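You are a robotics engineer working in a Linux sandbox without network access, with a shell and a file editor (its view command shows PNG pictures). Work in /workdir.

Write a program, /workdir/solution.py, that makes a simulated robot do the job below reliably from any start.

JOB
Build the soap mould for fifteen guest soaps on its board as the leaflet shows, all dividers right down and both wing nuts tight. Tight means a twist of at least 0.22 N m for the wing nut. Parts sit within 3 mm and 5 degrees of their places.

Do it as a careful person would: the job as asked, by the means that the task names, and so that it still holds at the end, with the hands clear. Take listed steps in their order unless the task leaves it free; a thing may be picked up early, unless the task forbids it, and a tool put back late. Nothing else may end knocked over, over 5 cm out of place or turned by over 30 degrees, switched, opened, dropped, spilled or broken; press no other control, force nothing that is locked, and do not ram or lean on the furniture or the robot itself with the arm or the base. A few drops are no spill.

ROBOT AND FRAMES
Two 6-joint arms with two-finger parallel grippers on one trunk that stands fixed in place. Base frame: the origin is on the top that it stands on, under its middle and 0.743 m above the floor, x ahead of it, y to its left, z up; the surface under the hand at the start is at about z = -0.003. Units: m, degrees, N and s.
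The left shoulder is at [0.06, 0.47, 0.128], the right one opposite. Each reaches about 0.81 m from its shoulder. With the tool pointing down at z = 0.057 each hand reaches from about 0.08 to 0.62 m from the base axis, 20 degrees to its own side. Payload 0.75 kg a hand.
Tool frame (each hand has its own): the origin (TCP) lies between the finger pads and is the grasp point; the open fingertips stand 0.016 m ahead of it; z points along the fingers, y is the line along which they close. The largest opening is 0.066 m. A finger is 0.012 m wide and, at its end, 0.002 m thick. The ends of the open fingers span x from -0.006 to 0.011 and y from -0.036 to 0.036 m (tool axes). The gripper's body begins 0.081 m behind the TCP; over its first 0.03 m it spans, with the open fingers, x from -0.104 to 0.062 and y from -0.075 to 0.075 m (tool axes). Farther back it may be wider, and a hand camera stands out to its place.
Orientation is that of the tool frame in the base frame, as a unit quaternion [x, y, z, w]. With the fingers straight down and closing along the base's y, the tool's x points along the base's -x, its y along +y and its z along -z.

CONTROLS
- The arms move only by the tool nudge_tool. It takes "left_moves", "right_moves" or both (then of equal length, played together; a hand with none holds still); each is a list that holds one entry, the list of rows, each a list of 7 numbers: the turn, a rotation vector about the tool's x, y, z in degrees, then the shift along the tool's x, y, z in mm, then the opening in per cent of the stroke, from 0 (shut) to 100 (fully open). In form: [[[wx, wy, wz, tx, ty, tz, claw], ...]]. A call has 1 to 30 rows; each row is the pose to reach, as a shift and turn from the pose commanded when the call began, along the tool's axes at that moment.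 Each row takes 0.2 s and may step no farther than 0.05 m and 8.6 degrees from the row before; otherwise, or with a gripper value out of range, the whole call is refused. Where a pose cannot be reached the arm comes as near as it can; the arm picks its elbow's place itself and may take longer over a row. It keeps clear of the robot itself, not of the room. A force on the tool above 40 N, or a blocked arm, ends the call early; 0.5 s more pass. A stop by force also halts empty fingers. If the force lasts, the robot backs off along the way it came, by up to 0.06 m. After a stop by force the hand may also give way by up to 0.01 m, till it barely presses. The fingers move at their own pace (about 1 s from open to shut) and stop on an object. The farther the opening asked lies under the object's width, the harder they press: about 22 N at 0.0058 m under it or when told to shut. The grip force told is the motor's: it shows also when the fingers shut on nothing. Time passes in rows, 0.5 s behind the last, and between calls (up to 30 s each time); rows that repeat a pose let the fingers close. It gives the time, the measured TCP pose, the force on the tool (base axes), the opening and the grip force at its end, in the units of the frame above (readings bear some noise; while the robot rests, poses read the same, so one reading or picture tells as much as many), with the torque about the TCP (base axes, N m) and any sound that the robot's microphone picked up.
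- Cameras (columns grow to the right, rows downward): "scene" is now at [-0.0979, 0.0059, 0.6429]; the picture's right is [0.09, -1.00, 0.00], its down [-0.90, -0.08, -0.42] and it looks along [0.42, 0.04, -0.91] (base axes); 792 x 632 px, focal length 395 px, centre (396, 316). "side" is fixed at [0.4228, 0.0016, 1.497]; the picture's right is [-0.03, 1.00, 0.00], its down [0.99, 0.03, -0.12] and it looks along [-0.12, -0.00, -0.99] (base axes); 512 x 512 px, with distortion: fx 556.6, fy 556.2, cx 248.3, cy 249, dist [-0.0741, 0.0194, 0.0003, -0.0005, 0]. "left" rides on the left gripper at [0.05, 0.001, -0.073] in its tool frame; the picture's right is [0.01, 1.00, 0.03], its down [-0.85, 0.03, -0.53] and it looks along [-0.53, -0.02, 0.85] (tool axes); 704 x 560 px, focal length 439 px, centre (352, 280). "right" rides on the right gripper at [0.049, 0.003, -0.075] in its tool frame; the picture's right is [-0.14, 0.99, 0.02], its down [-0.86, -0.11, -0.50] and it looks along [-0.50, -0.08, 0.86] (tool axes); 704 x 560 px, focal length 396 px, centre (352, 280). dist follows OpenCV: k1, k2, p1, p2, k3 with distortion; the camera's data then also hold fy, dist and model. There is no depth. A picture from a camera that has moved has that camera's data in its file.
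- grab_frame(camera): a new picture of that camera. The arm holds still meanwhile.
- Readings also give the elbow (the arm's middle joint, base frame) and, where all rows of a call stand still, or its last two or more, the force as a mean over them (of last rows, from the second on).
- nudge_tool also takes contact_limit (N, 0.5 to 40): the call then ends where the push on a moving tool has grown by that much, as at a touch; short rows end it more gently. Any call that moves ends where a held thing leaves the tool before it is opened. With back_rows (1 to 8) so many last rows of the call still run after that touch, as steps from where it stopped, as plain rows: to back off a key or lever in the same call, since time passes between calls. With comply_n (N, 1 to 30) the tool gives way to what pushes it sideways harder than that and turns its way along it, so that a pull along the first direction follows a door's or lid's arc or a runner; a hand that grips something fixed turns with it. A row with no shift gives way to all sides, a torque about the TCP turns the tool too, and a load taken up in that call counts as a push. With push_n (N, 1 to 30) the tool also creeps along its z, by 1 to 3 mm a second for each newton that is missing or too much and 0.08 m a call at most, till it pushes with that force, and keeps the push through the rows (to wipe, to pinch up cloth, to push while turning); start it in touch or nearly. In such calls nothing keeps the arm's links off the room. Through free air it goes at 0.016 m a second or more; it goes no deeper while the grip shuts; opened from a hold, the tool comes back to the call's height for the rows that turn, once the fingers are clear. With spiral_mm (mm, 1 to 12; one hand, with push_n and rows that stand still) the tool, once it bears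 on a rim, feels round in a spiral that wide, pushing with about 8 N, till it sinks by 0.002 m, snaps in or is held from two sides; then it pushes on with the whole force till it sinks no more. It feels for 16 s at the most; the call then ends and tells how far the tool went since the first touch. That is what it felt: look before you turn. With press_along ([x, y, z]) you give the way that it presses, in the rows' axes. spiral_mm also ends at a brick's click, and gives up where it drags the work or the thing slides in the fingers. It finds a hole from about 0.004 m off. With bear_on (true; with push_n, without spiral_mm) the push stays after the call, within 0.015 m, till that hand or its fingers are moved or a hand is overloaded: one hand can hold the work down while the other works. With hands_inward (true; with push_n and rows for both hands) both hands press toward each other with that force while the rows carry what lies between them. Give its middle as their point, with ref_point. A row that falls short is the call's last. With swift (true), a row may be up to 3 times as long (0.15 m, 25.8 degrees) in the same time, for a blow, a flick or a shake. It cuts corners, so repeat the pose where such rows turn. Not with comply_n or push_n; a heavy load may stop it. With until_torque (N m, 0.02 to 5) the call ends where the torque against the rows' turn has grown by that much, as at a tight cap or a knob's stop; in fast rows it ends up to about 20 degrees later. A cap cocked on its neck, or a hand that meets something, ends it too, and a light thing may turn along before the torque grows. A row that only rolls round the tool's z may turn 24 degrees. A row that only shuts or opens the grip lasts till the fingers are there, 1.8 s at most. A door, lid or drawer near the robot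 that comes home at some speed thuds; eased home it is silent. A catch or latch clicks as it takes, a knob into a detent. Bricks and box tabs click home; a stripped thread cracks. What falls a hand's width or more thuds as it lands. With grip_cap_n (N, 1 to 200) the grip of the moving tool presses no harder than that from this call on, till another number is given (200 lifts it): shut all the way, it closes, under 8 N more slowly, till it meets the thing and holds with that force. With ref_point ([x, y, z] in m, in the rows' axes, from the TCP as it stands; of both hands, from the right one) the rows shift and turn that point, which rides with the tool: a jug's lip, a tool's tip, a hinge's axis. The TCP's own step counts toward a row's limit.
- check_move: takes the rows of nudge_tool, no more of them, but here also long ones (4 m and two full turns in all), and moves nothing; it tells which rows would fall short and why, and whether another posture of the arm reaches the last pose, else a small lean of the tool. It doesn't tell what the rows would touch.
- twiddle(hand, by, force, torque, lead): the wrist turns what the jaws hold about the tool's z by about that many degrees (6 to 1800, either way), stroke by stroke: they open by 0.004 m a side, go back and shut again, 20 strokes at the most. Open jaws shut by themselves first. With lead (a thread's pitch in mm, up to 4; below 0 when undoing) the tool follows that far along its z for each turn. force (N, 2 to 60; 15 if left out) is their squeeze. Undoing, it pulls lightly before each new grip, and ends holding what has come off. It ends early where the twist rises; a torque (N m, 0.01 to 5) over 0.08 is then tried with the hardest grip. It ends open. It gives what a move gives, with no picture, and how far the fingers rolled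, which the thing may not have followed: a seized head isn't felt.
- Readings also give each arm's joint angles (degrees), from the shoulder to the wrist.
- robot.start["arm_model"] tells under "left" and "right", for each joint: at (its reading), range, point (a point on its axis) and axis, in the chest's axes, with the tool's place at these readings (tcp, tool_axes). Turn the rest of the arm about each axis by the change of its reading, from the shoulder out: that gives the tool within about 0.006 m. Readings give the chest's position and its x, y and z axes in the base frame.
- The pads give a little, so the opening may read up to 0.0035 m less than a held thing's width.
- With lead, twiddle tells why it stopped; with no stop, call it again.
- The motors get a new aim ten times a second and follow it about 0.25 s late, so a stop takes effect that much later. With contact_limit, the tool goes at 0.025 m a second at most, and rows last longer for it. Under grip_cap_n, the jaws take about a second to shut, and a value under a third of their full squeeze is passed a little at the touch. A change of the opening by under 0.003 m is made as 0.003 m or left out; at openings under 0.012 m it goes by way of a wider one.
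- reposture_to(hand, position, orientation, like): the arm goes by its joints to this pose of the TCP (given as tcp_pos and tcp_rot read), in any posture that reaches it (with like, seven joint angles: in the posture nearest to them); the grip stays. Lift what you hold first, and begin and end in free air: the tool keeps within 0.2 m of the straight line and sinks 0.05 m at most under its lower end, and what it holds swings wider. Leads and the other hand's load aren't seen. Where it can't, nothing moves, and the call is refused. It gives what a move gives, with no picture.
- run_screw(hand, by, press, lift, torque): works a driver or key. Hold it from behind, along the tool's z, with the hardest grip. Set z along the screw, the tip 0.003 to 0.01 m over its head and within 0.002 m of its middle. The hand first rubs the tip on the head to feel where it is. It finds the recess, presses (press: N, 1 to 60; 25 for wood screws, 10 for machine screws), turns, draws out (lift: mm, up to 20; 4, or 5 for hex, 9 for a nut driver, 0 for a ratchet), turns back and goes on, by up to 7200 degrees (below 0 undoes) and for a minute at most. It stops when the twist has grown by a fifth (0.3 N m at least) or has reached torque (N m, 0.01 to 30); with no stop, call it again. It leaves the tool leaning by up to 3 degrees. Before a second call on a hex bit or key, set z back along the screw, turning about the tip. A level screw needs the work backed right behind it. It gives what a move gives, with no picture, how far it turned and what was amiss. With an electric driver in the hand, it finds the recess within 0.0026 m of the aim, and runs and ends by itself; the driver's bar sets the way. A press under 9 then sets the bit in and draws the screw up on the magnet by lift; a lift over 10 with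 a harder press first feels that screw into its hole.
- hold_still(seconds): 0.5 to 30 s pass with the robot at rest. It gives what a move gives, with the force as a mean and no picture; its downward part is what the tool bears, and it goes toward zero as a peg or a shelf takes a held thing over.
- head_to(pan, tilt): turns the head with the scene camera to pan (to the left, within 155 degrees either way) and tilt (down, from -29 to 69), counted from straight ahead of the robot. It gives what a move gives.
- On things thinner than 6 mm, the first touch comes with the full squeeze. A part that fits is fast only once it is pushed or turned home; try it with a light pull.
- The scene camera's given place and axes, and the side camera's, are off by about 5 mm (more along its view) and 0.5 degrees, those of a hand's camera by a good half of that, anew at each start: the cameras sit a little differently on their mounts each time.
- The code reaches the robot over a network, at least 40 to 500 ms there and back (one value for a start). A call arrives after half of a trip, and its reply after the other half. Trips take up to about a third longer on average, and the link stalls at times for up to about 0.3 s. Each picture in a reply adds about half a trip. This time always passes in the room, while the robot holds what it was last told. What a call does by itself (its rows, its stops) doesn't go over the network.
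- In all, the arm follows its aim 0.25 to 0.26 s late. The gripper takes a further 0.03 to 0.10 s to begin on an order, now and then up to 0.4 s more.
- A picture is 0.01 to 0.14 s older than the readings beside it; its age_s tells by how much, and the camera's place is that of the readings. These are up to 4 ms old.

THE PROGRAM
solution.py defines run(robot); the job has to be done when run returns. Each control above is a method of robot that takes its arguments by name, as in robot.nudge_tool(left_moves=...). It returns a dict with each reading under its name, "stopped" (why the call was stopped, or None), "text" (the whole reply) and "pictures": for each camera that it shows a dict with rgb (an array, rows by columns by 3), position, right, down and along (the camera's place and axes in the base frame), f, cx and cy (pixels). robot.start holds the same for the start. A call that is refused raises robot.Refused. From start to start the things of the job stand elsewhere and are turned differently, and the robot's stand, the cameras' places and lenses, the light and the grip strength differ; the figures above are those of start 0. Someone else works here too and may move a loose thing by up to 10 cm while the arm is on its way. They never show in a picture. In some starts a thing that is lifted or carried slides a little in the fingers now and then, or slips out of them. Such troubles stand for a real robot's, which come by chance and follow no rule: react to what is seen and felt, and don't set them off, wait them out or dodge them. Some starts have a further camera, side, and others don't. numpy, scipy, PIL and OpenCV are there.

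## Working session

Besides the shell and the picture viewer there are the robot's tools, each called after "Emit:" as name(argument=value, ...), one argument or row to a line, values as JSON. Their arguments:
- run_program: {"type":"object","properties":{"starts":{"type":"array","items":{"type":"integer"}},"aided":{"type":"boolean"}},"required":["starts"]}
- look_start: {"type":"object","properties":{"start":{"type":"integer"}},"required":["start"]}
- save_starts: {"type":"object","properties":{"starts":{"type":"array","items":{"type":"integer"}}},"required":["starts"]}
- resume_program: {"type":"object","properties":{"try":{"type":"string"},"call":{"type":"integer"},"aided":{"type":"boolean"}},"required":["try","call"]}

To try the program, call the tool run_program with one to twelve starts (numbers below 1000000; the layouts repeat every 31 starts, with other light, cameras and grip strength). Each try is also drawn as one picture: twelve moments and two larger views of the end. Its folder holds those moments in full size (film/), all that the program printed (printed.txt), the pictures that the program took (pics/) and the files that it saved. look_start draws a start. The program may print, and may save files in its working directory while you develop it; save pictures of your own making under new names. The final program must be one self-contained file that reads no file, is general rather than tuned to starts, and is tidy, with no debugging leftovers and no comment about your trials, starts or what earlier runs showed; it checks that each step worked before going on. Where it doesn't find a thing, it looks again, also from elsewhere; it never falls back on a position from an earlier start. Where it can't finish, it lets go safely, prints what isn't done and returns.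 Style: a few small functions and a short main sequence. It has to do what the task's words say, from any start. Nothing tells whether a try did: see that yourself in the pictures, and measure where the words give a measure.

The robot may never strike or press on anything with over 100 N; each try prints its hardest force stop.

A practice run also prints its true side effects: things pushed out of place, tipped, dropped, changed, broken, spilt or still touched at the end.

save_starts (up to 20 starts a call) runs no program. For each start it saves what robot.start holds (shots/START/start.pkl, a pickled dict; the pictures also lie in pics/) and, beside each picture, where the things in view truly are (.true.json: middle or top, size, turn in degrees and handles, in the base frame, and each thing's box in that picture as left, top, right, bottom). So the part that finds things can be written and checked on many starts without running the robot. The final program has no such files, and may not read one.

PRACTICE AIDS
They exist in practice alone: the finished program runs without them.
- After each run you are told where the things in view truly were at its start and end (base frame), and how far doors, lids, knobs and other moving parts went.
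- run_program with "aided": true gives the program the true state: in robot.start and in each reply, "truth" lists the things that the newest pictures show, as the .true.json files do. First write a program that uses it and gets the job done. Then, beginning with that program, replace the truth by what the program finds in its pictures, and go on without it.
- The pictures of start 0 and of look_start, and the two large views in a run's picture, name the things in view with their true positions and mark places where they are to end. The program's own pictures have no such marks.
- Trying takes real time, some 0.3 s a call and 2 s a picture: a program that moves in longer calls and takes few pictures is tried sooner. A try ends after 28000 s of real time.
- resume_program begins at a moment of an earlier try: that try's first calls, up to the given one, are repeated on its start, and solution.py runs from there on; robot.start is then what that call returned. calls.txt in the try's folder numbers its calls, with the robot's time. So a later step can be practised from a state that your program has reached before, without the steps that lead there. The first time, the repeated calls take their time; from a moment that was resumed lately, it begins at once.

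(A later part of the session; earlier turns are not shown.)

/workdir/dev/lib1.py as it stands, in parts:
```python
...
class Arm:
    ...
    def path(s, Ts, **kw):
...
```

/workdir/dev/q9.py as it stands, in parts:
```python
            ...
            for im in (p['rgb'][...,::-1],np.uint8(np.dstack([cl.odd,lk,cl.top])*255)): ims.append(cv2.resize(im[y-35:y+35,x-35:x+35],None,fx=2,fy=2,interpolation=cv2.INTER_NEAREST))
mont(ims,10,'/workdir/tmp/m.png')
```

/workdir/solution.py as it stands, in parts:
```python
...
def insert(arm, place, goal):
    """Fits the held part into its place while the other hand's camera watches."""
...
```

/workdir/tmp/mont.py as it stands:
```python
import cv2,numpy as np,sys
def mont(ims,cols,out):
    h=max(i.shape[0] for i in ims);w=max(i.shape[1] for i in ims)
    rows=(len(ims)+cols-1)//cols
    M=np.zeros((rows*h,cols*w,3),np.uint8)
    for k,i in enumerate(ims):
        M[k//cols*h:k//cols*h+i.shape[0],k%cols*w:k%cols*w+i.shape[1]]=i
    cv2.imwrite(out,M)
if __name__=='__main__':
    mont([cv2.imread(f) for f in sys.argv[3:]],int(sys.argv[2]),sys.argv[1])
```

```bash
cd /workdir && cut -c1-170 runs/057_start1021/notes.txt
```

```text
1170: PLAN wing nut [[right .00 0]] 14 [283.2 -116.0 67.5]
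1202: TEST let go
1202: TROUBLE insert 1 test
1207: TROUBLE insert 2 the part is no longer in the hand
1208: TROUBLE insert 3 the part is no longer in the hand
1208: TROUBLE fetch 1 the part is no longer in the hand
1211: best_fit .47 .78
1213: best_fit .36 .78
1218: CAUGHT .93 [.35 .06 .51 .22 -.27 115.2]
1227: STOPPED stopped in row 3 (right hand): the held thing left the tool; the commanded pose is now the measured one
1227: TROUBLE tighten 1 stopped in row 3 (right hand): the held thing left the tool; the commanded pose is now the
1247: stroke 1 .05 11.6 [-2.9 -1.0 8.3] 
1364: stroke 10 .06 11.6 [-2.7 -1.2 5.1] 
1401: stroke 13 .06 12.4 [1.1 -4.0 4.4] [.03 .09 .16 .27 .29 .35 .42]
1405: DONE wing nut
1408: PLAN wing nut [[left -.00 75]] 14 [320.0 360.0 -12.4]
1427: PLAN wing nut [[left .00 0]] 14 [316.7 135.8 67.5]
1466: TEST let go
1466: TROUBLE insert 1 test
1471: TROUBLE insert 2 the part is no longer in the hand
1472: TROUBLE insert 3 the part is no longer in the hand
1472: TROUBLE fetch 1 the part is no longer in the hand
1475: best_fit .44 .78
1478: best_fit .47 .78
1483: CAUGHT .77 [-.29 .24 -.43 -.29 .21 83.8]
1500: stroke 1 .04 32.6 [1.7 1.1 6.4] 
1613: stroke 10 .08 32.4 [.95 1.1 1.4] 
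1654: stroke 13 .06 11.0 [-4.7 -.96 .62] [.05 .11 .33 .27 .34 .25 .07 .18 .17 .12 .33 .40]
1658: DONE wing nut
1658: wall 854 cpu 60 clock 2930.3
```

Emit:
resume_program(
  try="055_start1012",
  call=786,
)

```text
start 1012: the program ran to its end; ended at 3043 s after 898 calls; force stops 0; side effects: none; picture: runs/058_start1012/film.png
truly, at the start (base frame, m): long wall middle [0.353, 0.237, 0.016], turned 174.0 degrees; end wall middle [0.416, 0.143, 0.016], turned -73.0 degrees; long wall middle [0.034, 0.158, 0.016], turned 25.0 degrees; end wall middle [0.429, -0.046, 0.016], turned 52.0 degrees; long divider middle [0.311, -0.206, 0.024], turned 2.0 degrees; long divider middle [0.306, -0.242, 0.024], turned 3.0 degrees; short divider middle [0.308, -0.278, 0.024], turned 3.0 degrees; short divider middle [0.31, -0.314, 0.024], turned 3.0 degrees; short divider middle [0.312, -0.35, 0.024], turned 3.0 degrees; short divider middle [0.313, -0.386, 0.024], turned 3.0 degrees; clamp bar middle [0.398, 0.321, 0.004], turned 63.0 degrees; clamp bar middle [0.429, 0.452, 0.004], turned 95.0 degrees; wing nut middle [0.321, 0.418, 0.001], turned 125.0 degrees; wing nut middle [0.242, 0.488, 0.001], turned 93.0 degrees; leaflet middle [0.601, -0.013, 0.126], turned -89.0 degrees
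truly, at the end (base frame, m): long wall middle [0.335, 0.02, 0.032], turned -87.0 degrees; end wall middle [0.264, 0.129, 0.032], turned 3.0 degrees; long wall middle [0.203, 0.014, 0.032], turned 93.0 degrees; end wall middle [0.275, -0.095, 0.032], turned -177.0 degrees; long divider middle [0.289, 0.019, 0.036], turned 93.0 degrees; long divider middle [0.25, 0.016, 0.036], turned -87.0 degrees; short divider middle [0.266, 0.082, 0.036], turned 3.0 degrees; short divider middle [0.268, 0.039, 0.036], turned 3.0 degrees; short divider middle [0.27, -0.004, 0.036], turned -177.0 degrees; short divider middle [0.273, -0.047, 0.036], turned 3.0 degrees; clamp bar middle [0.275, -0.109, 0.056], turned 92.0 degrees; clamp bar middle [0.263, 0.144, 0.056], turned -87.0 degrees; wing nut middle [0.275, -0.109, 0.077], turned -80.0 degrees; wing nut middle [0.263, 0.144, 0.077], turned -127.0 degrees; leaflet middle [0.601, -0.013, 0.126], turned -89.0 degrees
Trying again: test.
Trying again: the part is no longer in the hand.
Trying again: the part is no longer in the hand.
Trying again: test.
Trying again: the part is no longer in the hand.
Trying again: the part is no longer in the hand.
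Trying again: the part is no longer where it was.
Trying again: test.
Trying again: the part is no longer in the hand.
Trying again: the part is no longer in the hand.
Trying again: test.
Trying again: the part is no longer in the hand.
Trying again: the part is no longer in the hand.
Trying again: test.
Trying again: the part is no longer in the hand.
Trying again: the part is no longer in the hand.
```

```bash
cd /workdir && ls -d runs/05[6-9]* runs/06* 2>/dev/null | tail -5; cut -c1-170 runs/058_start1012/notes.txt; diff -rq src src_bak6; wc -l solution.py
```

```text
runs/056_start1028
runs/056_start1030
runs/056_start1041
runs/057_start1021
runs/058_start1012
839: PLAN short divider [[right .00 0]] 14 
871: TEST let go
871: TROUBLE insert 1 test
875: TROUBLE insert 2 the part is no longer in the hand
876: TROUBLE insert 3 the part is no longer in the hand
876: TROUBLE fetch 1 the part is no longer in the hand
879: best_fit .17 .60
881: best_fit .18 .60
885: CAUGHT .96 [1.1 -.28 30.3 -.09 .25 -.37]
925: PLAN short divider [[right .00 0]] 14 
953: LEFT 23/6 14/6 3/6 -0/17 .92 [-.01 -.26]
954: DONE short divider
965: PLAN clamp bar [[left -.02 30] [right .00 30]] 14 
978: regrip [.86 .83] [1.8 1.0 -5.3 .36 -4.0 -.20]
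1010: TEST let go
1010: TROUBLE insert 1 test
1016: TROUBLE insert 2 the part is no longer in the hand
1017: TROUBLE insert 3 the part is no longer in the hand
1017: TROUBLE fetch 1 the part is no longer in the hand
1020: best_fit .11 .60
1022: best_fit .23 .60
1027: CAUGHT .94 [.64 -1.4 -1.1 -.08 .12 -.77]
1040: PLAN clamp bar [[right .00 15]] 14 
1043: best_fit .59 .60
1043: TROUBLE fetch 2 the part is no longer where it was
1063: PLAN clamp bar [[right .00 0]] 14 
1066: best_fit .67 .60
1079: LEFT .96 [-1.6 1.4]
1080: DONE clamp bar
1088: PLAN clamp bar [[left .00 0]] 14 
1128: TEST let go
1128: TROUBLE insert 1 test
1133: TROUBLE insert 2 the part is no longer in the hand
1134: TROUBLE insert 3 the part is no longer in the hand
1134: TROUBLE fetch 1 the part is no longer in the hand
1137: best_fit .20 .60
1139: best_fit .29 .60
1143: CAUGHT .99 [-.45 1.9 -1.4 .18 -.30 -.36]
1143: PLAN clamp bar [[left -.01 15]] 14 
1159: LEFT .94 [-.56 .79]
1160: DONE clamp bar
1164: PLAN wing nut [[left -.00 75]] 14 [360.0 400.0 -9.8]
1198: PLAN wing nut [[left .00 0]] 14 [120.0 80.0 -9.8]
1218: PLAN wing nut [[right .00 0]] 14 [271.2 -110.1 70.2]
1250: TEST let go
1250: TROUBLE insert 1 test
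1255: TROUBLE insert 2 the part is no longer in the hand
1256: TROUBLE insert 3 the part is no longer in the hand
1256: TROUBLE fetch 1 the part is no longer in the hand
1260: best_fit .19 .78
1263: best_fit .13 .78
1267: CAUGHT .89 [-.18 -.13 -.10 -.06 .02 130.2]
1282: stroke 1 .03 11.8 [-2.9 -1.1 8.8] 
1396: stroke 10 .06 11.8 [-2.3 -1.1 6.5] 
1435: stroke 13 .06 11.5 [.03 -.67 6.9] [-.02 .16 .18 .21 .30 .23 .13 .33 .41]
1439: DONE wing nut
1443: PLAN wing nut [[left -.00 75]] 14 [360.0 400.0 -9.8]
1463: PLAN wing nut [[left .00 0]] 14 [259.0 143.6 70.2]
1490: TEST let go
1490: TROUBLE insert 1 test
1495: TROUBLE insert 2 the part is no longer in the hand
1496: TROUBLE insert 3 the part is no longer in the hand
1496: TROUBLE fetch 1 the part is no longer in the hand
1499: best_fit .29 .73
1501: best_fit .47 .78
1506: CAUGHT .88 [.48 -.01 .76 .18 -.33 84.3]
1523: stroke 1 .06 32.5 [.79 .98 6.2] 
1637: stroke 10 .05 34.2 [.86 1.1 4.2] 
1672: stroke 13 .05 34.4 [-1.6 2.4 5.5] [.10 .15 .25 .30 .44]
1676: DONE wing nut
1676: wall 1410 cpu 145 clock 3043.0
Files src/f_arm.py and src_bak6/f_arm.py differ
Files src/g_look.py and src_bak6/g_look.py differ
Files src/i_move.py and src_bak6/i_move.py differ
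Files src/j_nuts.py and src_bak6/j_nuts.py differ
Files src/k_main.py and src_bak6/k_main.py differ
1965 solution.py
```

```bash
cd /workdir && python3 mkfinal.py && cp solution.py final3.py && diff final2.py final3.py; grep -n -i "open(\|pickle\|truth\|note(" solution.py
```

```text
1843 lines; over 130: []
unused {'run', '__init__', '_'}
undefined set()
833a834,838
>     def build_in(self, part, goal):
>         self.loose.remove(part)
>         self.mould.append(part)
>         part.T = goal
> 
1128,1129c1133,1134
<         begun = [body for body in parts
<                  if body.astray or body.points[:, 2].min() > cell.table + .02 or norm((body.middle - goal)[:2]) < .03]
---
>         above = [body for body in parts if norm((body.middle - goal)[:2]) < .03]
>         begun = [body for body in parts if body in above or body.astray or body.points[:, 2].min() > cell.table + .02]
1131c1136,1137
<         if not (part.shape is NUT and part.tries > 2) and inspect(cell, part):
---
>         trusted = part.shape is not NUT or part.tries < 3
>         if trusted and inspect(cell, part) or part in above and caught(cell, part, place):
1403a1410,1418
> def find_hand(arm, T):
>     """Corrects where the empty hand is from what its camera shows of the mould around T. Gives that view."""
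>     view, mould = arm.view(), arm.cell.mould
>     groups = [Group([view], T, spread(2, 2, 3, .3, .3, .3)), *play(arm.cell)]
>     fit([view], [body for body in mould if body.shape is not NUT], groups, arm.cell.hands(), (16, 8, 4, 2))
>     arm.seen_at(view)
>     return view
> 
> 
1490a1506,1510
> def guided(part):
>     """The group by which a fit moves a part that stands in its guides."""
>     return Group([part], part.T, spread(.5, .5, 3, .2, 1, 5 if part.shape is NUT else .3))
> 
> 
1498,1499c1518
<         groups = [Group([trial], trial.T, spread(.5, .5, 3, .2, 1, 5 if part.shape is NUT else .3)),
<                   Group([view], goal, spread(1, 1, 1, .1, .1, .1))]
---
>         groups = [guided(trial), Group([view], goal, spread(1, 1, 1, .1, .1, .1))]
1505,1507c1524,1541
<     cell.loose.remove(part)
<     cell.mould.append(part)
<     part.T = goal
---
>     cell.build_in(part, goal)
> 
> 
> def caught(cell, part, place):
>     """Looks whether a part that was missed above its place has stayed in its guides, and finds it there."""
>     goal, outcomes = cell.board.T @ place.poses[0], []
>     arm = cell.nearest(goal[:3, 3]).other
>     arm.other.park()
>     watch(arm, shift(z=place.slide / 2) @ goal, part.shape)
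>     view = find_hand(arm, goal)
>     for z, yaw in product(range(0, place.slide, 4), range(0, 180, 15 if part.shape is NUT else 180)):
>         trial = Body(part.shape, goal @ shift(z=z) @ turn(z=yaw))
>         (share,), (count,) = fit([view], [trial], [guided(trial)], cell.mould + cell.hands(), (6, 3, 2))
>         outcomes.append((share * (count > 50), trial.T))
>     share, T = max(outcomes, key=lambda outcome: outcome[0])
>     if share > .72:
>         part.T = T
>     return share > .72
1654,1661d1687
< def find_hand(arm, T):
<     """Corrects where the empty hand is from what its camera shows of the mould around T."""
<     view, mould = arm.view(), arm.cell.mould
<     groups = [Group([view], T, spread(2, 2, 3, .3, .3, .3)), *play(arm.cell)]
<     fit([view], [body for body in mould if body.shape is not NUT], groups, arm.cell.hands(), (16, 8, 4, 2))
<     arm.seen_at(view)
< 
< 
1768a1795
>     goal = cell.board.T @ place.poses[0]
1770a1798,1799
>         if part.shape is NUT and norm(gap(part.T, goal)[:3]) < 5 * MM:  # it has slipped on to its stud
>             return cell.build_in(part, goal)
```

Emit:
run_program(
  starts=[3014,3015,3016,3017,3018,3019,3020,3021,3022,3023,3024,3025],
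)

```text
start 3014: the program ran to its end; ended at 2512 s after 1417 calls; force stops 0; side effects: none; picture: runs/059_start3014/film.png
truly, at the start (base frame, m): long wall middle [0.461, 0.114, 0.013], turned 83.0 degrees; end wall middle [0.534, 0.208, 0.013], turned -86.0 degrees; long wall middle [0.272, 0.335, 0.013], turned 0.0 degrees; end wall middle [0.439, -0.144, 0.013], turned -2.0 degrees; long divider middle [0.324, -0.183, 0.02], turned -5.0 degrees; long divider middle [0.321, -0.219, 0.02], turned -5.0 degrees; short divider middle [0.319, -0.255, 0.02], turned -5.0 degrees; short divider middle [0.316, -0.291, 0.02], turned -5.0 degrees; short divider middle [0.313, -0.327, 0.02], turned -5.0 degrees; short divider middle [0.31, -0.363, 0.02], turned -5.0 degrees; clamp bar middle [0.465, 0.372, 0.001], turned -96.0 degrees; clamp bar middle [0.42, 0.495, 0.001], turned 83.0 degrees; wing nut middle [0.313, 0.246, -0.003], turned 117.0 degrees; wing nut middle [0.294, 0.389, -0.003], turned -117.0 degrees; cornflower jar middle [0.61, -0.411, 0.047], turned -65.0 degrees; leaflet middle [0.654, 0.051, 0.123], turned -95.0 degrees
truly, at the end (base frame, m): long wall middle [0.383, 0.038, 0.029], turned -95.0 degrees; end wall middle [0.327, 0.155, 0.029], turned -5.0 degrees; long wall middle [0.251, 0.049, 0.029], turned 85.0 degrees; end wall middle [0.308, -0.068, 0.029], turned 175.0 degrees; long divider middle [0.337, 0.042, 0.032], turned 85.0 degrees; long divider middle [0.298, 0.045, 0.032], turned 85.0 degrees; short divider middle [0.323, 0.108, 0.032], turned -5.0 degrees; short divider middle [0.319, 0.065, 0.032], turned -5.0 degrees; short divider middle [0.316, 0.022, 0.032], turned 176.0 degrees;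 short divider middle [0.312, -0.021, 0.032], turned 175.0 degrees; clamp bar middle [0.307, -0.083, 0.053], turned 85.0 degrees; clamp bar middle [0.327, 0.17, 0.053], turned 85.0 degrees; wing nut middle [0.307, -0.084, 0.073], turned 160.0 degrees; wing nut middle [0.327, 0.169, 0.073], turned 139.0 degrees; cornflower jar middle [0.61, -0.411, 0.047], turned -65.0 degrees; soap flake jar middle [0.645, -0.527, 0.047], turned -65.0 degrees
The mould is built and both wing nuts are tight.

start 3015: the program ran to its end; ended at 2779 s after 1836 calls; force stops 0; side effects: none; picture: runs/059_start3015/film.png
truly, at the start (base frame, m): long wall middle [0.294, 0.273, 0.019], turned 13.0 degrees; end wall middle [0.441, 0.117, 0.019], turned -139.0 degrees; long wall middle [0.346, 0.348, 0.019], turned -176.0 degrees; end wall middle [0.462, -0.081, 0.019], turned 46.0 degrees; long divider middle [0.351, -0.163, 0.026], turned 8.0 degrees; long divider middle [0.356, -0.199, 0.026], turned 8.0 degrees; short divider middle [0.361, -0.235, 0.026], turned 8.0 degrees; short divider middle [0.371, -0.27, 0.026], turned 9.0 degrees; short divider middle [0.372, -0.306, 0.026], turned 8.0 degrees; short divider middle [0.377, -0.342, 0.026], turned 8.0 degrees; clamp bar middle [0.373, 0.412, 0.007], turned -69.0 degrees; clamp bar middle [0.297, 0.485, 0.007], turned -89.0 degrees; wing nut middle [0.098, 0.346, 0.003], turned 50.0 degrees; wing nut middle [0.25, 0.406, 0.003], turned 42.0 degrees; leaflet middle [0.625, 0.103, 0.129], turned -82.0 degrees; cornflower jar middle [0.669, -0.292, 0.053], turned -126.0 degrees
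truly, at the end (base frame, m): long wall middle [0.36, 0.066, 0.035], turned -82.0 degrees; end wall middle [0.279, 0.167, 0.035], turned 8.0 degrees; long wall middle [0.229, 0.047, 0.035], turned 98.0 degrees; end wall middle [0.312, -0.055, 0.035], turned -172.0 degrees; long divider middle [0.314, 0.06, 0.038], turned -82.0 degrees; long divider middle [0.276, 0.054, 0.038], turned 98.0 degrees; short divider middle [0.286, 0.121, 0.038], turned 9.0 degrees; short divider middle [0.292, 0.078, 0.038], turned 8.0 degrees; short divider middle [0.298, 0.036, 0.039], turned -172.0 degrees; short divider middle [0.305, -0.007, 0.039], turned -172.0 degrees; clamp bar middle [0.314, -0.071, 0.059], turned 98.0 degrees; clamp bar middle [0.277, 0.182, 0.059], turned 98.0 degrees; wing nut middle [0.313, -0.07, 0.08], turned -23.0 degrees; wing nut middle [0.277, 0.181, 0.08], turned 151.0 degrees
Trying again: the part is no longer where it was.
Trying again: stopped in row 29 (left hand): the held thing left the tool; the commanded pose is now the measured one.
The mould is built and both wing nuts are tight.

start 3016: the program ran to its end; ended at 2934 s after 1745 calls; force stops 0; side effects: none; picture: runs/059_start3016/film.png
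truly, at the start (base frame, m): long wall middle [0.219, 0.333, 0.014], turned 14.0 degrees; end wall middle [0.455, -0.127, 0.014], turned -114.0 degrees; long wall middle [0.459, 0.105, 0.014], turned -1.0 degrees; end wall middle [0.379, -0.341, 0.014], turned 32.0 degrees; long divider middle [0.301, -0.399, 0.021], turned -7.0 degrees; long divider middle [0.296, -0.434, 0.021], turned -7.0 degrees; short divider middle [0.292, -0.47, 0.021], turned -7.0 degrees; short divider middle [0.288, -0.506, 0.021], turned -7.0 degrees; short divider middle [0.283, -0.541, 0.021], turned -7.0 degrees; short divider middle [0.279, -0.577, 0.021], turned -7.0 degrees; clamp bar middle [0.407, 0.158, 0.002], turned -94.0 degrees; clamp bar middle [0.438, 0.236, 0.002], turned 107.0 degrees; wing nut middle [0.261, 0.043, -0.002], turned -151.0 degrees; wing nut middle [0.261, 0.186, -0.002], turned 108.0 degrees; cornflower jar middle [0.562, -0.61, 0.048], turned -92.0 degrees; leaflet middle [0.614, -0.235, 0.124], turned -96.0 degrees
truly, at the end (base frame, m): long wall middle [0.238, -0.164, 0.03], turned 83.0 degrees; end wall middle [0.317, -0.06, 0.03], turned -7.0 degrees; long wall middle [0.369, -0.18, 0.03], turned -97.0 degrees; end wall middle [0.289, -0.283, 0.03], turned 173.0 degrees; long divider middle [0.322, -0.174, 0.033], turned 83.0 degrees; long divider middle [0.284, -0.168, 0.033], turned 83.0 degrees; short divider middle [0.311, -0.107, 0.033], turned -8.0 degrees; short divider middle [0.306, -0.15, 0.033], turned -7.0 degrees; short divider middle [0.3, -0.192, 0.033], turned 172.0 degrees; short divider middle [0.295, -0.235, 0.033], turned -7.0 degrees; clamp bar middle [0.287, -0.299, 0.054], turned -97.0 degrees; clamp bar middle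 [0.319, -0.046, 0.054], turned -97.0 degrees; wing nut middle [0.288, -0.298, 0.074], turned 129.0 degrees; wing nut middle [0.319, -0.046, 0.074], turned -60.0 degrees; cornflower jar middle [0.562, -0.61, 0.048], turned -92.0 degrees; leaflet middle [0.614, -0.235, 0.124], turned -96.0 degrees
Trying again: the fingers did not close on the part.
The mould is built and both wing nuts are tight.

start 3017: the program ran to its end; ended at 3247 s after 1671 calls; force stops 0; side effects: none; picture: runs/059_start3017/film.png
truly, at the start (base frame, m): long wall middle [0.281, 0.217, 0.022], turned 11.0 degrees; end wall middle [0.444, 0.058, 0.022], turned -86.0 degrees; long wall middle [0.461, 0.309, 0.022], turned -5.0 degrees; end wall middle [0.441, -0.133, 0.022], turned 129.0 degrees; long divider middle [0.323, -0.215, 0.03], turned 4.0 degrees; long divider middle [0.325, -0.25, 0.03], turned 4.0 degrees; short divider middle [0.328, -0.286, 0.03], turned 4.0 degrees; short divider middle [0.33, -0.322, 0.03], turned 4.0 degrees; short divider middle [0.327, -0.357, 0.03], turned 4.0 degrees; short divider middle [0.335, -0.394, 0.03], turned 4.0 degrees; clamp bar middle [0.272, 0.505, 0.01], turned 98.0 degrees; clamp bar middle [0.31, 0.413, 0.01], turned -75.0 degrees; wing nut middle [0.037, 0.319, 0.006], turned -72.0 degrees; wing nut middle [0.278, 0.273, 0.006], turned 69.0 degrees; leaflet middle [0.588, -0.029, 0.132], turned -84.0 degrees
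truly, at the end (base frame, m): long wall middle [0.348, 0.013, 0.038], turned -86.0 degrees; end wall middle [0.275, 0.121, 0.038], turned 4.0 degrees; long wall middle [0.217, 0.004, 0.038], turned 94.0 degrees; end wall middle [0.291, -0.103, 0.038], turned -176.0 degrees; long divider middle [0.302, 0.011, 0.042], turned -86.0 degrees; long divider middle [0.263, 0.008, 0.042], turned -86.0 degrees; short divider middle [0.278, 0.074, 0.042], turned 4.0 degrees; short divider middle [0.281, 0.031, 0.042], turned -176.0 degrees; short divider middle [0.284, -0.012, 0.042], turned 4.0 degrees; short divider middle [0.287, -0.055, 0.042], turned 4.0 degrees; clamp bar middle [0.273, 0.136, 0.062], turned 94.0 degrees; clamp bar middle [0.291, -0.118, 0.062], turned -86.0 degrees; wing nut middle [0.274, 0.135, 0.083], turned -33.0 degrees; wing nut middle [0.291, -0.118, 0.083], turned -32.0 degrees
The mould is built and both wing nuts are tight.

start 3018: the program ran to its end; ended at 2636 s after 1306 calls; force stops 0; side effects: none; picture: runs/059_start3018/film.png
truly, at the start (base frame, m): long wall middle [0.397, 0.214, 0.013], turned -5.0 degrees; end wall middle [0.47, -0.168, 0.013], turned 99.0 degrees; long wall middle [0.315, 0.278, 0.013], turned -7.0 degrees; end wall middle [0.491, 0.053, 0.013], turned 81.0 degrees; long divider middle [0.33, -0.229, 0.021], turned -6.0 degrees; long divider middle [0.327, -0.265, 0.021], turned -6.0 degrees; short divider middle [0.323, -0.301, 0.021], turned -6.0 degrees; short divider middle [0.319, -0.336, 0.021], turned -6.0 degrees; short divider middle [0.315, -0.372, 0.021], turned -6.0 degrees; short divider middle [0.311, -0.408, 0.021], turned -6.0 degrees; clamp bar middle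 [0.543, 0.325, 0.001], turned -101.0 degrees; clamp bar middle [0.46, 0.461, 0.001], turned -169.0 degrees; wing nut middle [0.285, 0.392, -0.003], turned 130.0 degrees; wing nut middle [0.336, 0.452, -0.003], turned 141.0 degrees; leaflet middle [0.669, -0.028, 0.123], turned -99.0 degrees
truly, at the end (base frame, m): long wall middle [0.395, -0.009, 0.029], turned -96.0 degrees; end wall middle [0.318, -0.114, 0.029], turned 174.0 degrees; long wall middle [0.264, 0.005, 0.029], turned 84.0 degrees; end wall middle [0.342, 0.109, 0.029], turned -6.0 degrees; long divider middle [0.349, -0.004, 0.033], turned -96.0 degrees; long divider middle [0.311, 0.0, 0.033], turned 84.0 degrees; short divider middle [0.337, 0.062, 0.033], turned -7.0 degrees; short divider middle [0.332, 0.019, 0.033], turned 174.0 degrees; short divider middle [0.328, -0.023, 0.033], turned 173.0 degrees; short divider middle [0.323, -0.066, 0.033], turned -6.0 degrees; clamp bar middle [0.317, -0.128, 0.053], turned 83.0 degrees; clamp bar middle [0.343, 0.124, 0.053], turned -96.0 degrees; wing nut middle [0.316, -0.129, 0.074], turned 134.0 degrees; wing nut middle [0.343, 0.124, 0.074], turned -40.0 degrees; cornflower jar middle [0.6, -0.452, 0.047], turned -124.0 degrees
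The mould is built and both wing nuts are tight.

start 3019: the program ran to its end; ended at 2692 s after 1569 calls; force stops 0; side effects: none; picture: runs/059_start3019/film.png
truly, at the start (base frame, m): long wall middle [0.304, 0.228, 0.019], turned 12.0 degrees; end wall middle [0.418, 0.086, 0.019], turned 97.0 degrees; long wall middle [0.325, 0.297, 0.019], turned 7.0 degrees; end wall middle [0.482, -0.096, 0.019], turned 71.0 degrees; long divider middle [0.384, -0.204, 0.027], turned 8.0 degrees; long divider middle [0.389, -0.24, 0.027], turned 8.0 degrees; short divider middle [0.394, -0.275, 0.027], turned 8.0 degrees; short divider middle [0.399, -0.311, 0.027], turned 8.0 degrees; short divider middle [0.405, -0.346, 0.027], turned 8.0 degrees; short divider middle [0.41, -0.382, 0.027], turned 8.0 degrees; clamp bar middle [0.303, 0.354, 0.007], turned -85.0 degrees; clamp bar middle [0.322, 0.472, 0.007], turned 61.0 degrees; wing nut middle [0.059, 0.241, 0.004], turned -13.0 degrees; wing nut middle [0.069, 0.338, 0.004], turned 102.0 degrees; leaflet middle [0.684, -0.012, 0.129], turned -81.0 degrees
truly, at the end (base frame, m): long wall middle [0.392, 0.025, 0.035], turned -82.0 degrees; end wall middle [0.31, 0.127, 0.035], turned 8.0 degrees; long wall middle [0.261, 0.006, 0.035], turned 98.0 degrees; end wall middle [0.343, -0.096, 0.035], turned -172.0 degrees; long divider middle [0.346, 0.019, 0.039], turned 99.0 degrees; long divider middle [0.307, 0.013, 0.039], turned -81.0 degrees; short divider middle [0.317, 0.079, 0.039], turned 8.0 degrees; short divider middle [0.323, 0.037, 0.039], turned 8.0 degrees; short divider middle [0.33, -0.006, 0.039], turned -172.0 degrees; short divider middle [0.336, -0.048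, 0.039], turned -172.0 degrees; clamp bar middle [0.345, -0.111, 0.059], turned -81.0 degrees; clamp bar middle [0.308, 0.141, 0.059], turned 98.0 degrees; wing nut middle [0.345, -0.111, 0.08], turned -28.0 degrees; wing nut middle [0.308, 0.141, 0.08], turned 153.0 degrees
The mould is built and both wing nuts are tight.

start 3020: the program ran to its end; ended at 2895 s after 1459 calls; force stops 0; side effects: none; picture: runs/059_start3020/film.png
truly, at the start (base frame, m): long wall middle [0.223, 0.179, 0.018], turned 21.0 degrees; end wall middle [0.557, -0.254, 0.018], turned -59.0 degrees; long wall middle [0.225, 0.237, 0.018], turned -164.0 degrees; end wall middle [0.426, 0.03, 0.018], turned -89.0 degrees; long divider middle [0.375, -0.244, 0.025], turned 14.0 degrees; long divider middle [0.383, -0.279, 0.025], turned 14.0 degrees; short divider middle [0.392, -0.314, 0.025], turned 14.0 degrees; short divider middle [0.401, -0.349, 0.025], turned 14.0 degrees; short divider middle [0.384, -0.391, 0.025], turned 14.0 degrees; short divider middle [0.418, -0.418, 0.025], turned 14.0 degrees; clamp bar middle [-0.012, 0.256, 0.006], turned 167.0 degrees; clamp bar middle [0.376, 0.406, 0.006], turned -48.0 degrees; wing nut middle [0.169, 0.33, 0.002], turned -174.0 degrees; wing nut middle [0.051, 0.257, 0.002], turned -79.0 degrees; leaflet middle [0.628, 0.052, 0.128], turned -75.0 degrees
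truly, at the end (base frame, m): long wall middle [0.36, -0.015, 0.034], turned -76.0 degrees; end wall middle [0.323, -0.14, 0.034], turned -166.0 degrees; long wall middle [0.232, -0.047, 0.034], turned 104.0 degrees; end wall middle [0.269, 0.078, 0.034], turned 14.0 degrees; long divider middle [0.315, -0.026, 0.037], turned 104.0 degrees; long divider middle [0.277, -0.036, 0.037], turned 104.0 degrees; short divider middle [0.28, 0.032, 0.037], turned -166.0 degrees; short divider middle [0.291, -0.01, 0.037], turned 13.0 degrees; short divider middle [0.301, -0.052, 0.037], turned 14.0 degrees; short divider middle [0.311, -0.093, 0.037], turned 14.0 degrees; clamp bar middle [0.327, -0.156, 0.058], turned -76.0 degrees; clamp bar middle [0.265, 0.092, 0.058], turned 104.0 degrees; wing nut middle [0.265, 0.092, 0.079], turned -25.0 degrees; wing nut middle [0.327, -0.155, 0.079], turned 155.0 degrees
The mould is built and both wing nuts are tight.

start 3021: the program ran to its end; ended at 2873 s after 1602 calls; force stops 0; side effects: none; picture: runs/059_start3021/film.png
truly, at the start (base frame, m): long wall middle [0.319, 0.161, 0.019], turned -10.0 degrees; end wall middle [0.508, 0.075, 0.019], turned 93.0 degrees; long wall middle [0.411, 0.245, 0.019], turned -7.0 degrees; end wall middle [0.484, -0.16, 0.019], turned -84.0 degrees; long divider middle [0.341, -0.265, 0.026], turned -2.0 degrees; long divider middle [0.34, -0.301, 0.026], turned -2.0 degrees; short divider middle [0.338, -0.337, 0.026], turned -2.0 degrees; short divider middle [0.337, -0.373, 0.026], turned -2.0 degrees; short divider middle [0.328, -0.409, 0.026], turned -3.0 degrees; short divider middle [0.334, -0.445, 0.026], turned -2.0 degrees; clamp bar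 middle [0.358, 0.477, 0.007], turned -74.0 degrees; clamp bar middle [0.479, 0.37, 0.007], turned -87.0 degrees; wing nut middle [0.216, 0.278, 0.003], turned 103.0 degrees; wing nut middle [0.176, 0.358, 0.003], turned -32.0 degrees; leaflet middle [0.646, -0.066, 0.129], turned -85.0 degrees
truly, at the end (base frame, m): long wall middle [0.392, -0.041, 0.035], turned -93.0 degrees; end wall middle [0.331, 0.074, 0.035], turned -2.0 degrees; long wall middle [0.26, -0.036, 0.035], turned 87.0 degrees; end wall middle [0.321, -0.151, 0.035], turned 178.0 degrees; long divider middle [0.346, -0.039, 0.038], turned 87.0 degrees; long divider middle [0.307, -0.038, 0.038], turned 87.0 degrees; short divider middle [0.329, 0.026, 0.038], turned 177.0 degrees; short divider middle [0.327, -0.017, 0.038], turned -3.0 degrees; short divider middle [0.325, -0.06, 0.038], turned -2.0 degrees; short divider middle [0.323, -0.103, 0.038], turned -3.0 degrees; clamp bar middle [0.321, -0.166, 0.058], turned 87.0 degrees; clamp bar middle [0.332, 0.087, 0.058], turned 87.0 degrees; wing nut middle [0.32, -0.166, 0.079], turned -42.0 degrees; wing nut middle [0.331, 0.088, 0.079], turned -39.0 degrees; cornflower jar middle [0.652, -0.421, 0.053], turned -68.0 degrees
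Trying again: the part is no longer where it was.
The mould is built and both wing nuts are tight.

start 3022: the program ran to its end; ended at 2760 s after 1588 calls; force stops 0; side effects: none; picture: runs/059_start3022/film.png
truly, at the start (base frame, m): long wall middle [0.366, 0.243, 0.015], turned -19.0 degrees; end wall middle [0.267, 0.405, 0.015], turned 45.0 degrees; long wall middle [0.183, 0.414, 0.015], turned -90.0 degrees; end wall middle [0.44, -0.088, 0.015], turned 53.0 degrees; long divider middle [0.336, -0.172, 0.023], turned -3.0 degrees; long divider middle [0.334, -0.208, 0.023], turned -3.0 degrees; short divider middle [0.332, -0.244, 0.023], turned -3.0 degrees; short divider middle [0.317, -0.279, 0.023], turned -4.0 degrees; short divider middle [0.327, -0.316, 0.023], turned -3.0 degrees; short divider middle [0.325, -0.352, 0.023], turned -3.0 degrees; clamp bar middle [0.453, 0.38, 0.003], turned 65.0 degrees; clamp bar middle [0.506, 0.52, 0.003], turned 82.0 degrees; wing nut middle [0.326, 0.398, 0.0], turned 129.0 degrees; wing nut middle [0.249, 0.528, 0.0], turned -177.0 degrees; cornflower jar middle [0.599, -0.382, 0.049], turned -106.0 degrees; soap flake jar middle [0.682, -0.5, 0.049], turned -146.0 degrees
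truly, at the end (base frame, m): long wall middle [0.39, 0.05, 0.031], turned -93.0 degrees; end wall middle [0.331, 0.166, 0.031], turned -4.0 degrees; long wall middle [0.258, 0.058, 0.031], turned 87.0 degrees; end wall middle [0.317, -0.057, 0.031], turned 176.0 degrees; long divider middle [0.343, 0.053, 0.035], turned -93.0 degrees; long divider middle [0.304, 0.055, 0.035], turned -93.0 degrees; short divider middle [0.328, 0.119, 0.035], turned -3.0 degrees; short divider middle [0.325, 0.076, 0.035], turned 177.0 degrees; short divider middle [0.323, 0.033, 0.035], turned -3.0 degrees; short divider middle [0.32, -0.01, 0.035], turned 177.0 degrees; clamp bar middle [0.317, -0.073, 0.055], turned -93.0 degrees; clamp bar middle [0.332, 0.181, 0.055], turned 87.0 degrees; wing nut middle [0.317, -0.073, 0.076], turned -14.0 degrees; wing nut middle [0.331, 0.181, 0.076], turned 145.0 degrees; cornflower jar middle [0.599, -0.382, 0.049], turned -106.0 degrees
Trying again: stopped in row 7 (left hand): the held thing left the tool; the commanded pose is now the measured one.
Trying again: the part has not stayed down in its place.
Trying again: the part is no longer in the hand.
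Trying again: the part is no longer in the hand.
The mould is built and both wing nuts are tight.

start 3023: the program ran to its end; ended at 2797 s after 1832 calls; force stops 0; side effects: none; picture: runs/059_start3023/film.png
truly, at the start (base frame, m): long wall middle [0.206, 0.14, 0.014], turned -150.0 degrees; end wall middle [0.138, -0.055, 0.014], turned 74.0 degrees; long wall middle [0.297, 0.27, 0.014], turned 26.0 degrees; end wall middle [0.391, -0.011, 0.014], turned 97.0 degrees; long divider middle [0.339, -0.261, 0.021], turned 13.0 degrees; long divider middle [0.347, -0.296, 0.021], turned 13.0 degrees; short divider middle [0.355, -0.331, 0.021], turned 13.0 degrees; short divider middle [0.363, -0.367, 0.021], turned 13.0 degrees; short divider middle [0.37, -0.402, 0.021], turned 13.0 degrees; short divider middle [0.378, -0.437, 0.021], turned 13.0 degrees; clamp bar middle [0.284, 0.337, 0.002], turned -74.0 degrees; clamp bar middle [0.07, 0.351, 0.002], turned -88.0 degrees; wing nut middle [0.076, 0.219, -0.002], turned 60.0 degrees; wing nut middle [0.222, 0.496, -0.002], turned -28.0 degrees; leaflet middle [0.605, 0.009, 0.124], turned -77.0 degrees; cornflower jar middle [0.685, -0.325, 0.048], turned -54.0 degrees
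truly, at the end (base frame, m): long wall middle [0.33, -0.032, 0.03], turned -77.0 degrees; end wall middle [0.241, 0.063, 0.03], turned 13.0 degrees; long wall middle [0.201, -0.061, 0.03], turned 103.0 degrees; end wall middle [0.291, -0.156, 0.03], turned -168.0 degrees; long divider middle [0.285, -0.041, 0.033], turned 103.0 degrees; long divider middle [0.247, -0.05, 0.033], turned -77.0 degrees; short divider middle [0.252, 0.017, 0.033], turned -168.0 degrees; short divider middle [0.261, -0.025, 0.033], turned -167.0 degrees; short divider middle [0.271, -0.067, 0.033], turned 13.0 degrees; short divider middle [0.28, -0.109, 0.033], turned -168.0 degrees; clamp bar middle [0.294, -0.171, 0.054], turned -77.0 degrees; clamp bar middle [0.237, 0.077, 0.054], turned -77.0 degrees; wing nut middle [0.293, -0.171, 0.075], turned 152.0 degrees; wing nut middle [0.238, 0.077, 0.075], turned 157.0 degrees
The mould is built and both wing nuts are tight.

start 3024: the program ran to its end; ended at 2725 s after 1507 calls; force stops 0; side effects: none; picture: runs/059_start3024/film.png
truly, at the start (base frame, m): long wall middle [0.37, 0.193, 0.021], turned -5.0 degrees; end wall middle [0.427, 0.085, 0.021], turned -122.0 degrees; long wall middle [0.415, 0.255, 0.021], turned -2.0 degrees; end wall middle [0.465, -0.095, 0.021], turned -39.0 degrees; long divider middle [0.324, -0.249, 0.028], turned 1.0 degrees; long divider middle [0.324, -0.285, 0.028], turned 1.0 degrees; short divider middle [0.325, -0.321, 0.028], turned 1.0 degrees; short divider middle [0.325, -0.357, 0.028], turned 1.0 degrees; short divider middle [0.326, -0.393, 0.028], turned 1.0 degrees; short divider middle [0.326, -0.429, 0.028], turned 1.0 degrees; clamp bar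 middle [0.284, 0.327, 0.009], turned -84.0 degrees; clamp bar middle [0.334, 0.492, 0.009], turned -161.0 degrees; wing nut middle [0.154, 0.195, 0.005], turned 145.0 degrees; wing nut middle [0.232, 0.379, 0.005], turned 20.0 degrees; leaflet middle [0.648, -0.103, 0.131], turned -89.0 degrees; cornflower jar middle [0.653, -0.412, 0.055], turned -69.0 degrees
truly, at the end (base frame, m): long wall middle [0.363, -0.023, 0.037], turned -89.0 degrees; end wall middle [0.295, 0.088, 0.037], turned 1.0 degrees; long wall middle [0.231, -0.025, 0.037], turned 91.0 degrees; end wall middle [0.297, -0.136, 0.037], turned -179.0 degrees; long divider middle [0.316, -0.023, 0.04], turned 91.0 degrees; long divider middle [0.277, -0.024, 0.04], turned -89.0 degrees; short divider middle [0.295, 0.041, 0.04], turned 0.0 degrees; short divider middle [0.296, -0.002, 0.04], turned -180.0 degrees; short divider middle [0.296, -0.045, 0.04], turned -180.0 degrees; short divider middle [0.297, -0.088, 0.041], turned 1.0 degrees; clamp bar middle [0.299, -0.151, 0.061], turned -90.0 degrees; clamp bar middle [0.296, 0.103, 0.061], turned -89.0 degrees; wing nut middle [0.298, -0.152, 0.082], turned 137.0 degrees; wing nut middle [0.295, 0.102, 0.082], turned 146.0 degrees; cornflower jar middle [0.653, -0.412, 0.055], turned -69.0 degrees
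The mould is built and both wing nuts are tight.

start 3025: the program ran to its end; ended at 2804 s after 1549 calls; force stops 0; side effects: none; picture: runs/059_start3025/film.png
truly, at the start (base frame, m): long wall middle [0.183, -0.031, 0.018], turned -92.0 degrees; end wall middle [0.524, 0.189, 0.018], turned 81.0 degrees; long wall middle [0.12, 0.176, 0.018], turned -6.0 degrees; end wall middle [0.061, -0.179, 0.018], turned -169.0 degrees; long divider middle [0.293, -0.278, 0.026], turned -4.0 degrees; long divider middle [0.291, -0.314, 0.026], turned -4.0 degrees; short divider middle [0.288, -0.35, 0.026], turned -4.0 degrees; short divider middle [0.286, -0.386, 0.026], turned -4.0 degrees; short divider middle [0.283, -0.422, 0.026], turned -4.0 degrees; short divider middle [0.281, -0.458, 0.026], turned -4.0 degrees; clamp bar middle [0.399, 0.186, 0.006], turned -40.0 degrees; clamp bar middle [0.521, 0.402, 0.006], turned -69.0 degrees; wing nut middle [0.225, 0.23, 0.002], turned 100.0 degrees; wing nut middle [0.347, 0.299, 0.002], turned -73.0 degrees
truly, at the end (base frame, m): long wall middle [0.218, -0.047, 0.034], turned 86.0 degrees; end wall middle [0.292, 0.061, 0.034], turned -4.0 degrees; long wall middle [0.35, -0.056, 0.034], turned -94.0 degrees; end wall middle [0.277, -0.163, 0.034], turned 176.0 degrees; long divider middle [0.304, -0.052, 0.038], turned -94.0 degrees; long divider middle [0.265, -0.05, 0.038], turned -94.0 degrees; short divider middle [0.288, 0.013, 0.038], turned -4.0 degrees; short divider middle [0.286, -0.03, 0.038], turned -4.0 degrees; short divider middle [0.283, -0.072, 0.038], turned 176.0 degrees; short divider middle [0.28, -0.115, 0.038], turned -4.0 degrees; clamp bar middle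 [0.275, -0.178, 0.058], turned 86.0 degrees; clamp bar middle [0.293, 0.075, 0.058], turned -94.0 degrees; wing nut middle [0.275, -0.179, 0.079], turned -37.0 degrees; wing nut middle [0.292, 0.075, 0.079], turned 120.0 degrees; cornflower jar middle [0.634, -0.447, 0.052], turned -36.0 degrees; soap flake jar middle [0.631, -0.615, 0.052], turned -165.0 degrees
Trying again: the left arm has no free way.
The mould is built and both wing nuts are tight.
```

```bash
cd /workdir && cmp solution.py final3.py && cmp solution.py runs/059_start3025/solution.py && echo "same as tested"; ls runs/059_start3014/film | tail -6; python3 - <<'EOF'
import cv2,glob,sys
sys.path.insert(0,'/workdir/tmp')
from mont import mont
ims=[]
for d in sorted(glob.glob('/workdir/runs/059_*')):
    f=sorted(glob.glob(d+'/film/*.png')+glob.glob(d+'/film/*.jpg'))[-1]
    im=cv2.imread(f);im=cv2.resize(im,(560,int(560*im.shape[0]/im.shape[1])),interpolation=cv2.INTER_AREA)
    cv2.putText(im,d[-4:],(5,im.shape[0]-10),0,.8,(0,255,255),2);ims.append(im)
print(f)
mont(ims,3,'/workdir/tmp/m.png')
EOF
```

```text
same as tested
06_896s.png
07_1102s.png
08_1365s.png
09_1689s.png
10_2084s.png
11_2512s.png
/workdir/runs/059_start3025/film/11_2804s.png
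```

View /workdir/tmp/m.png

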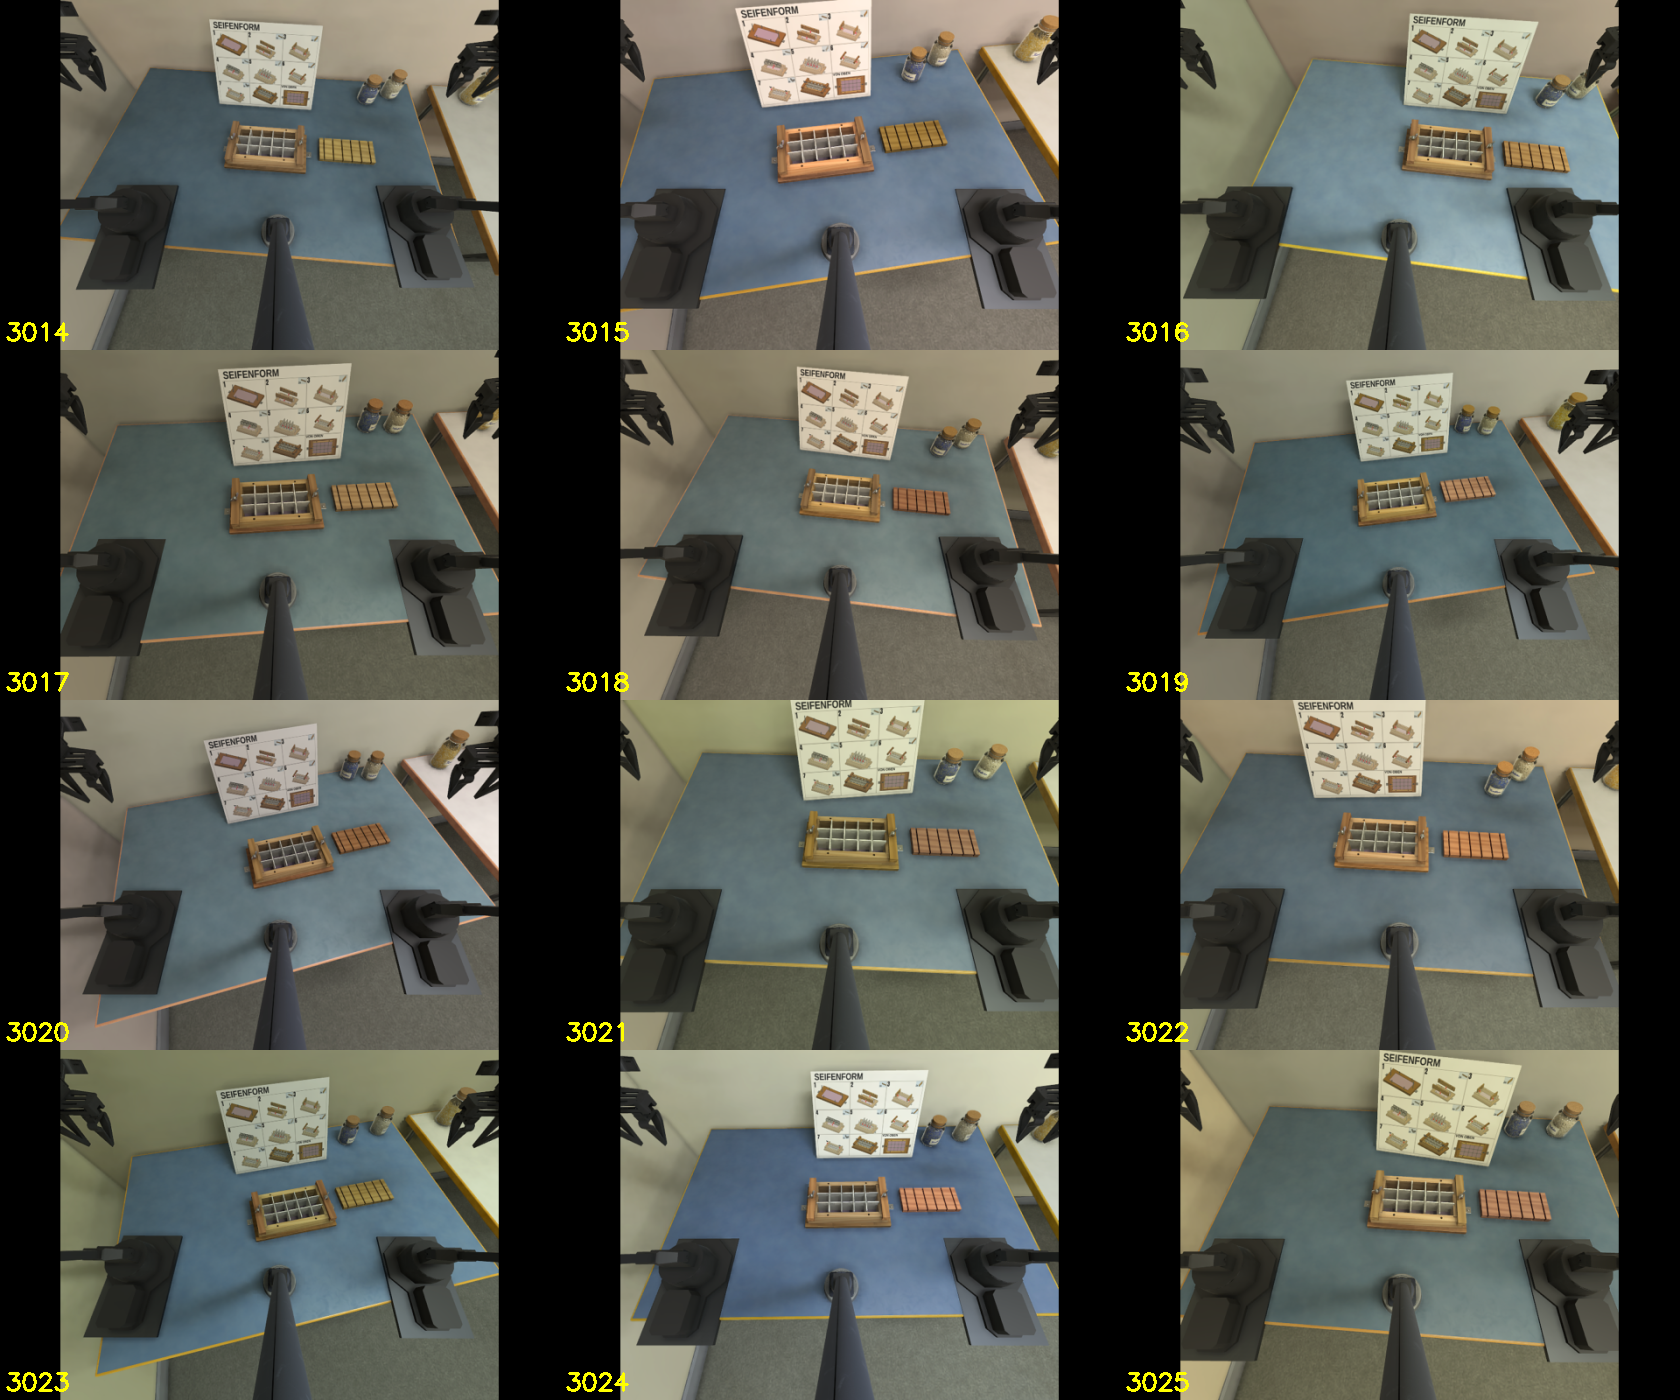

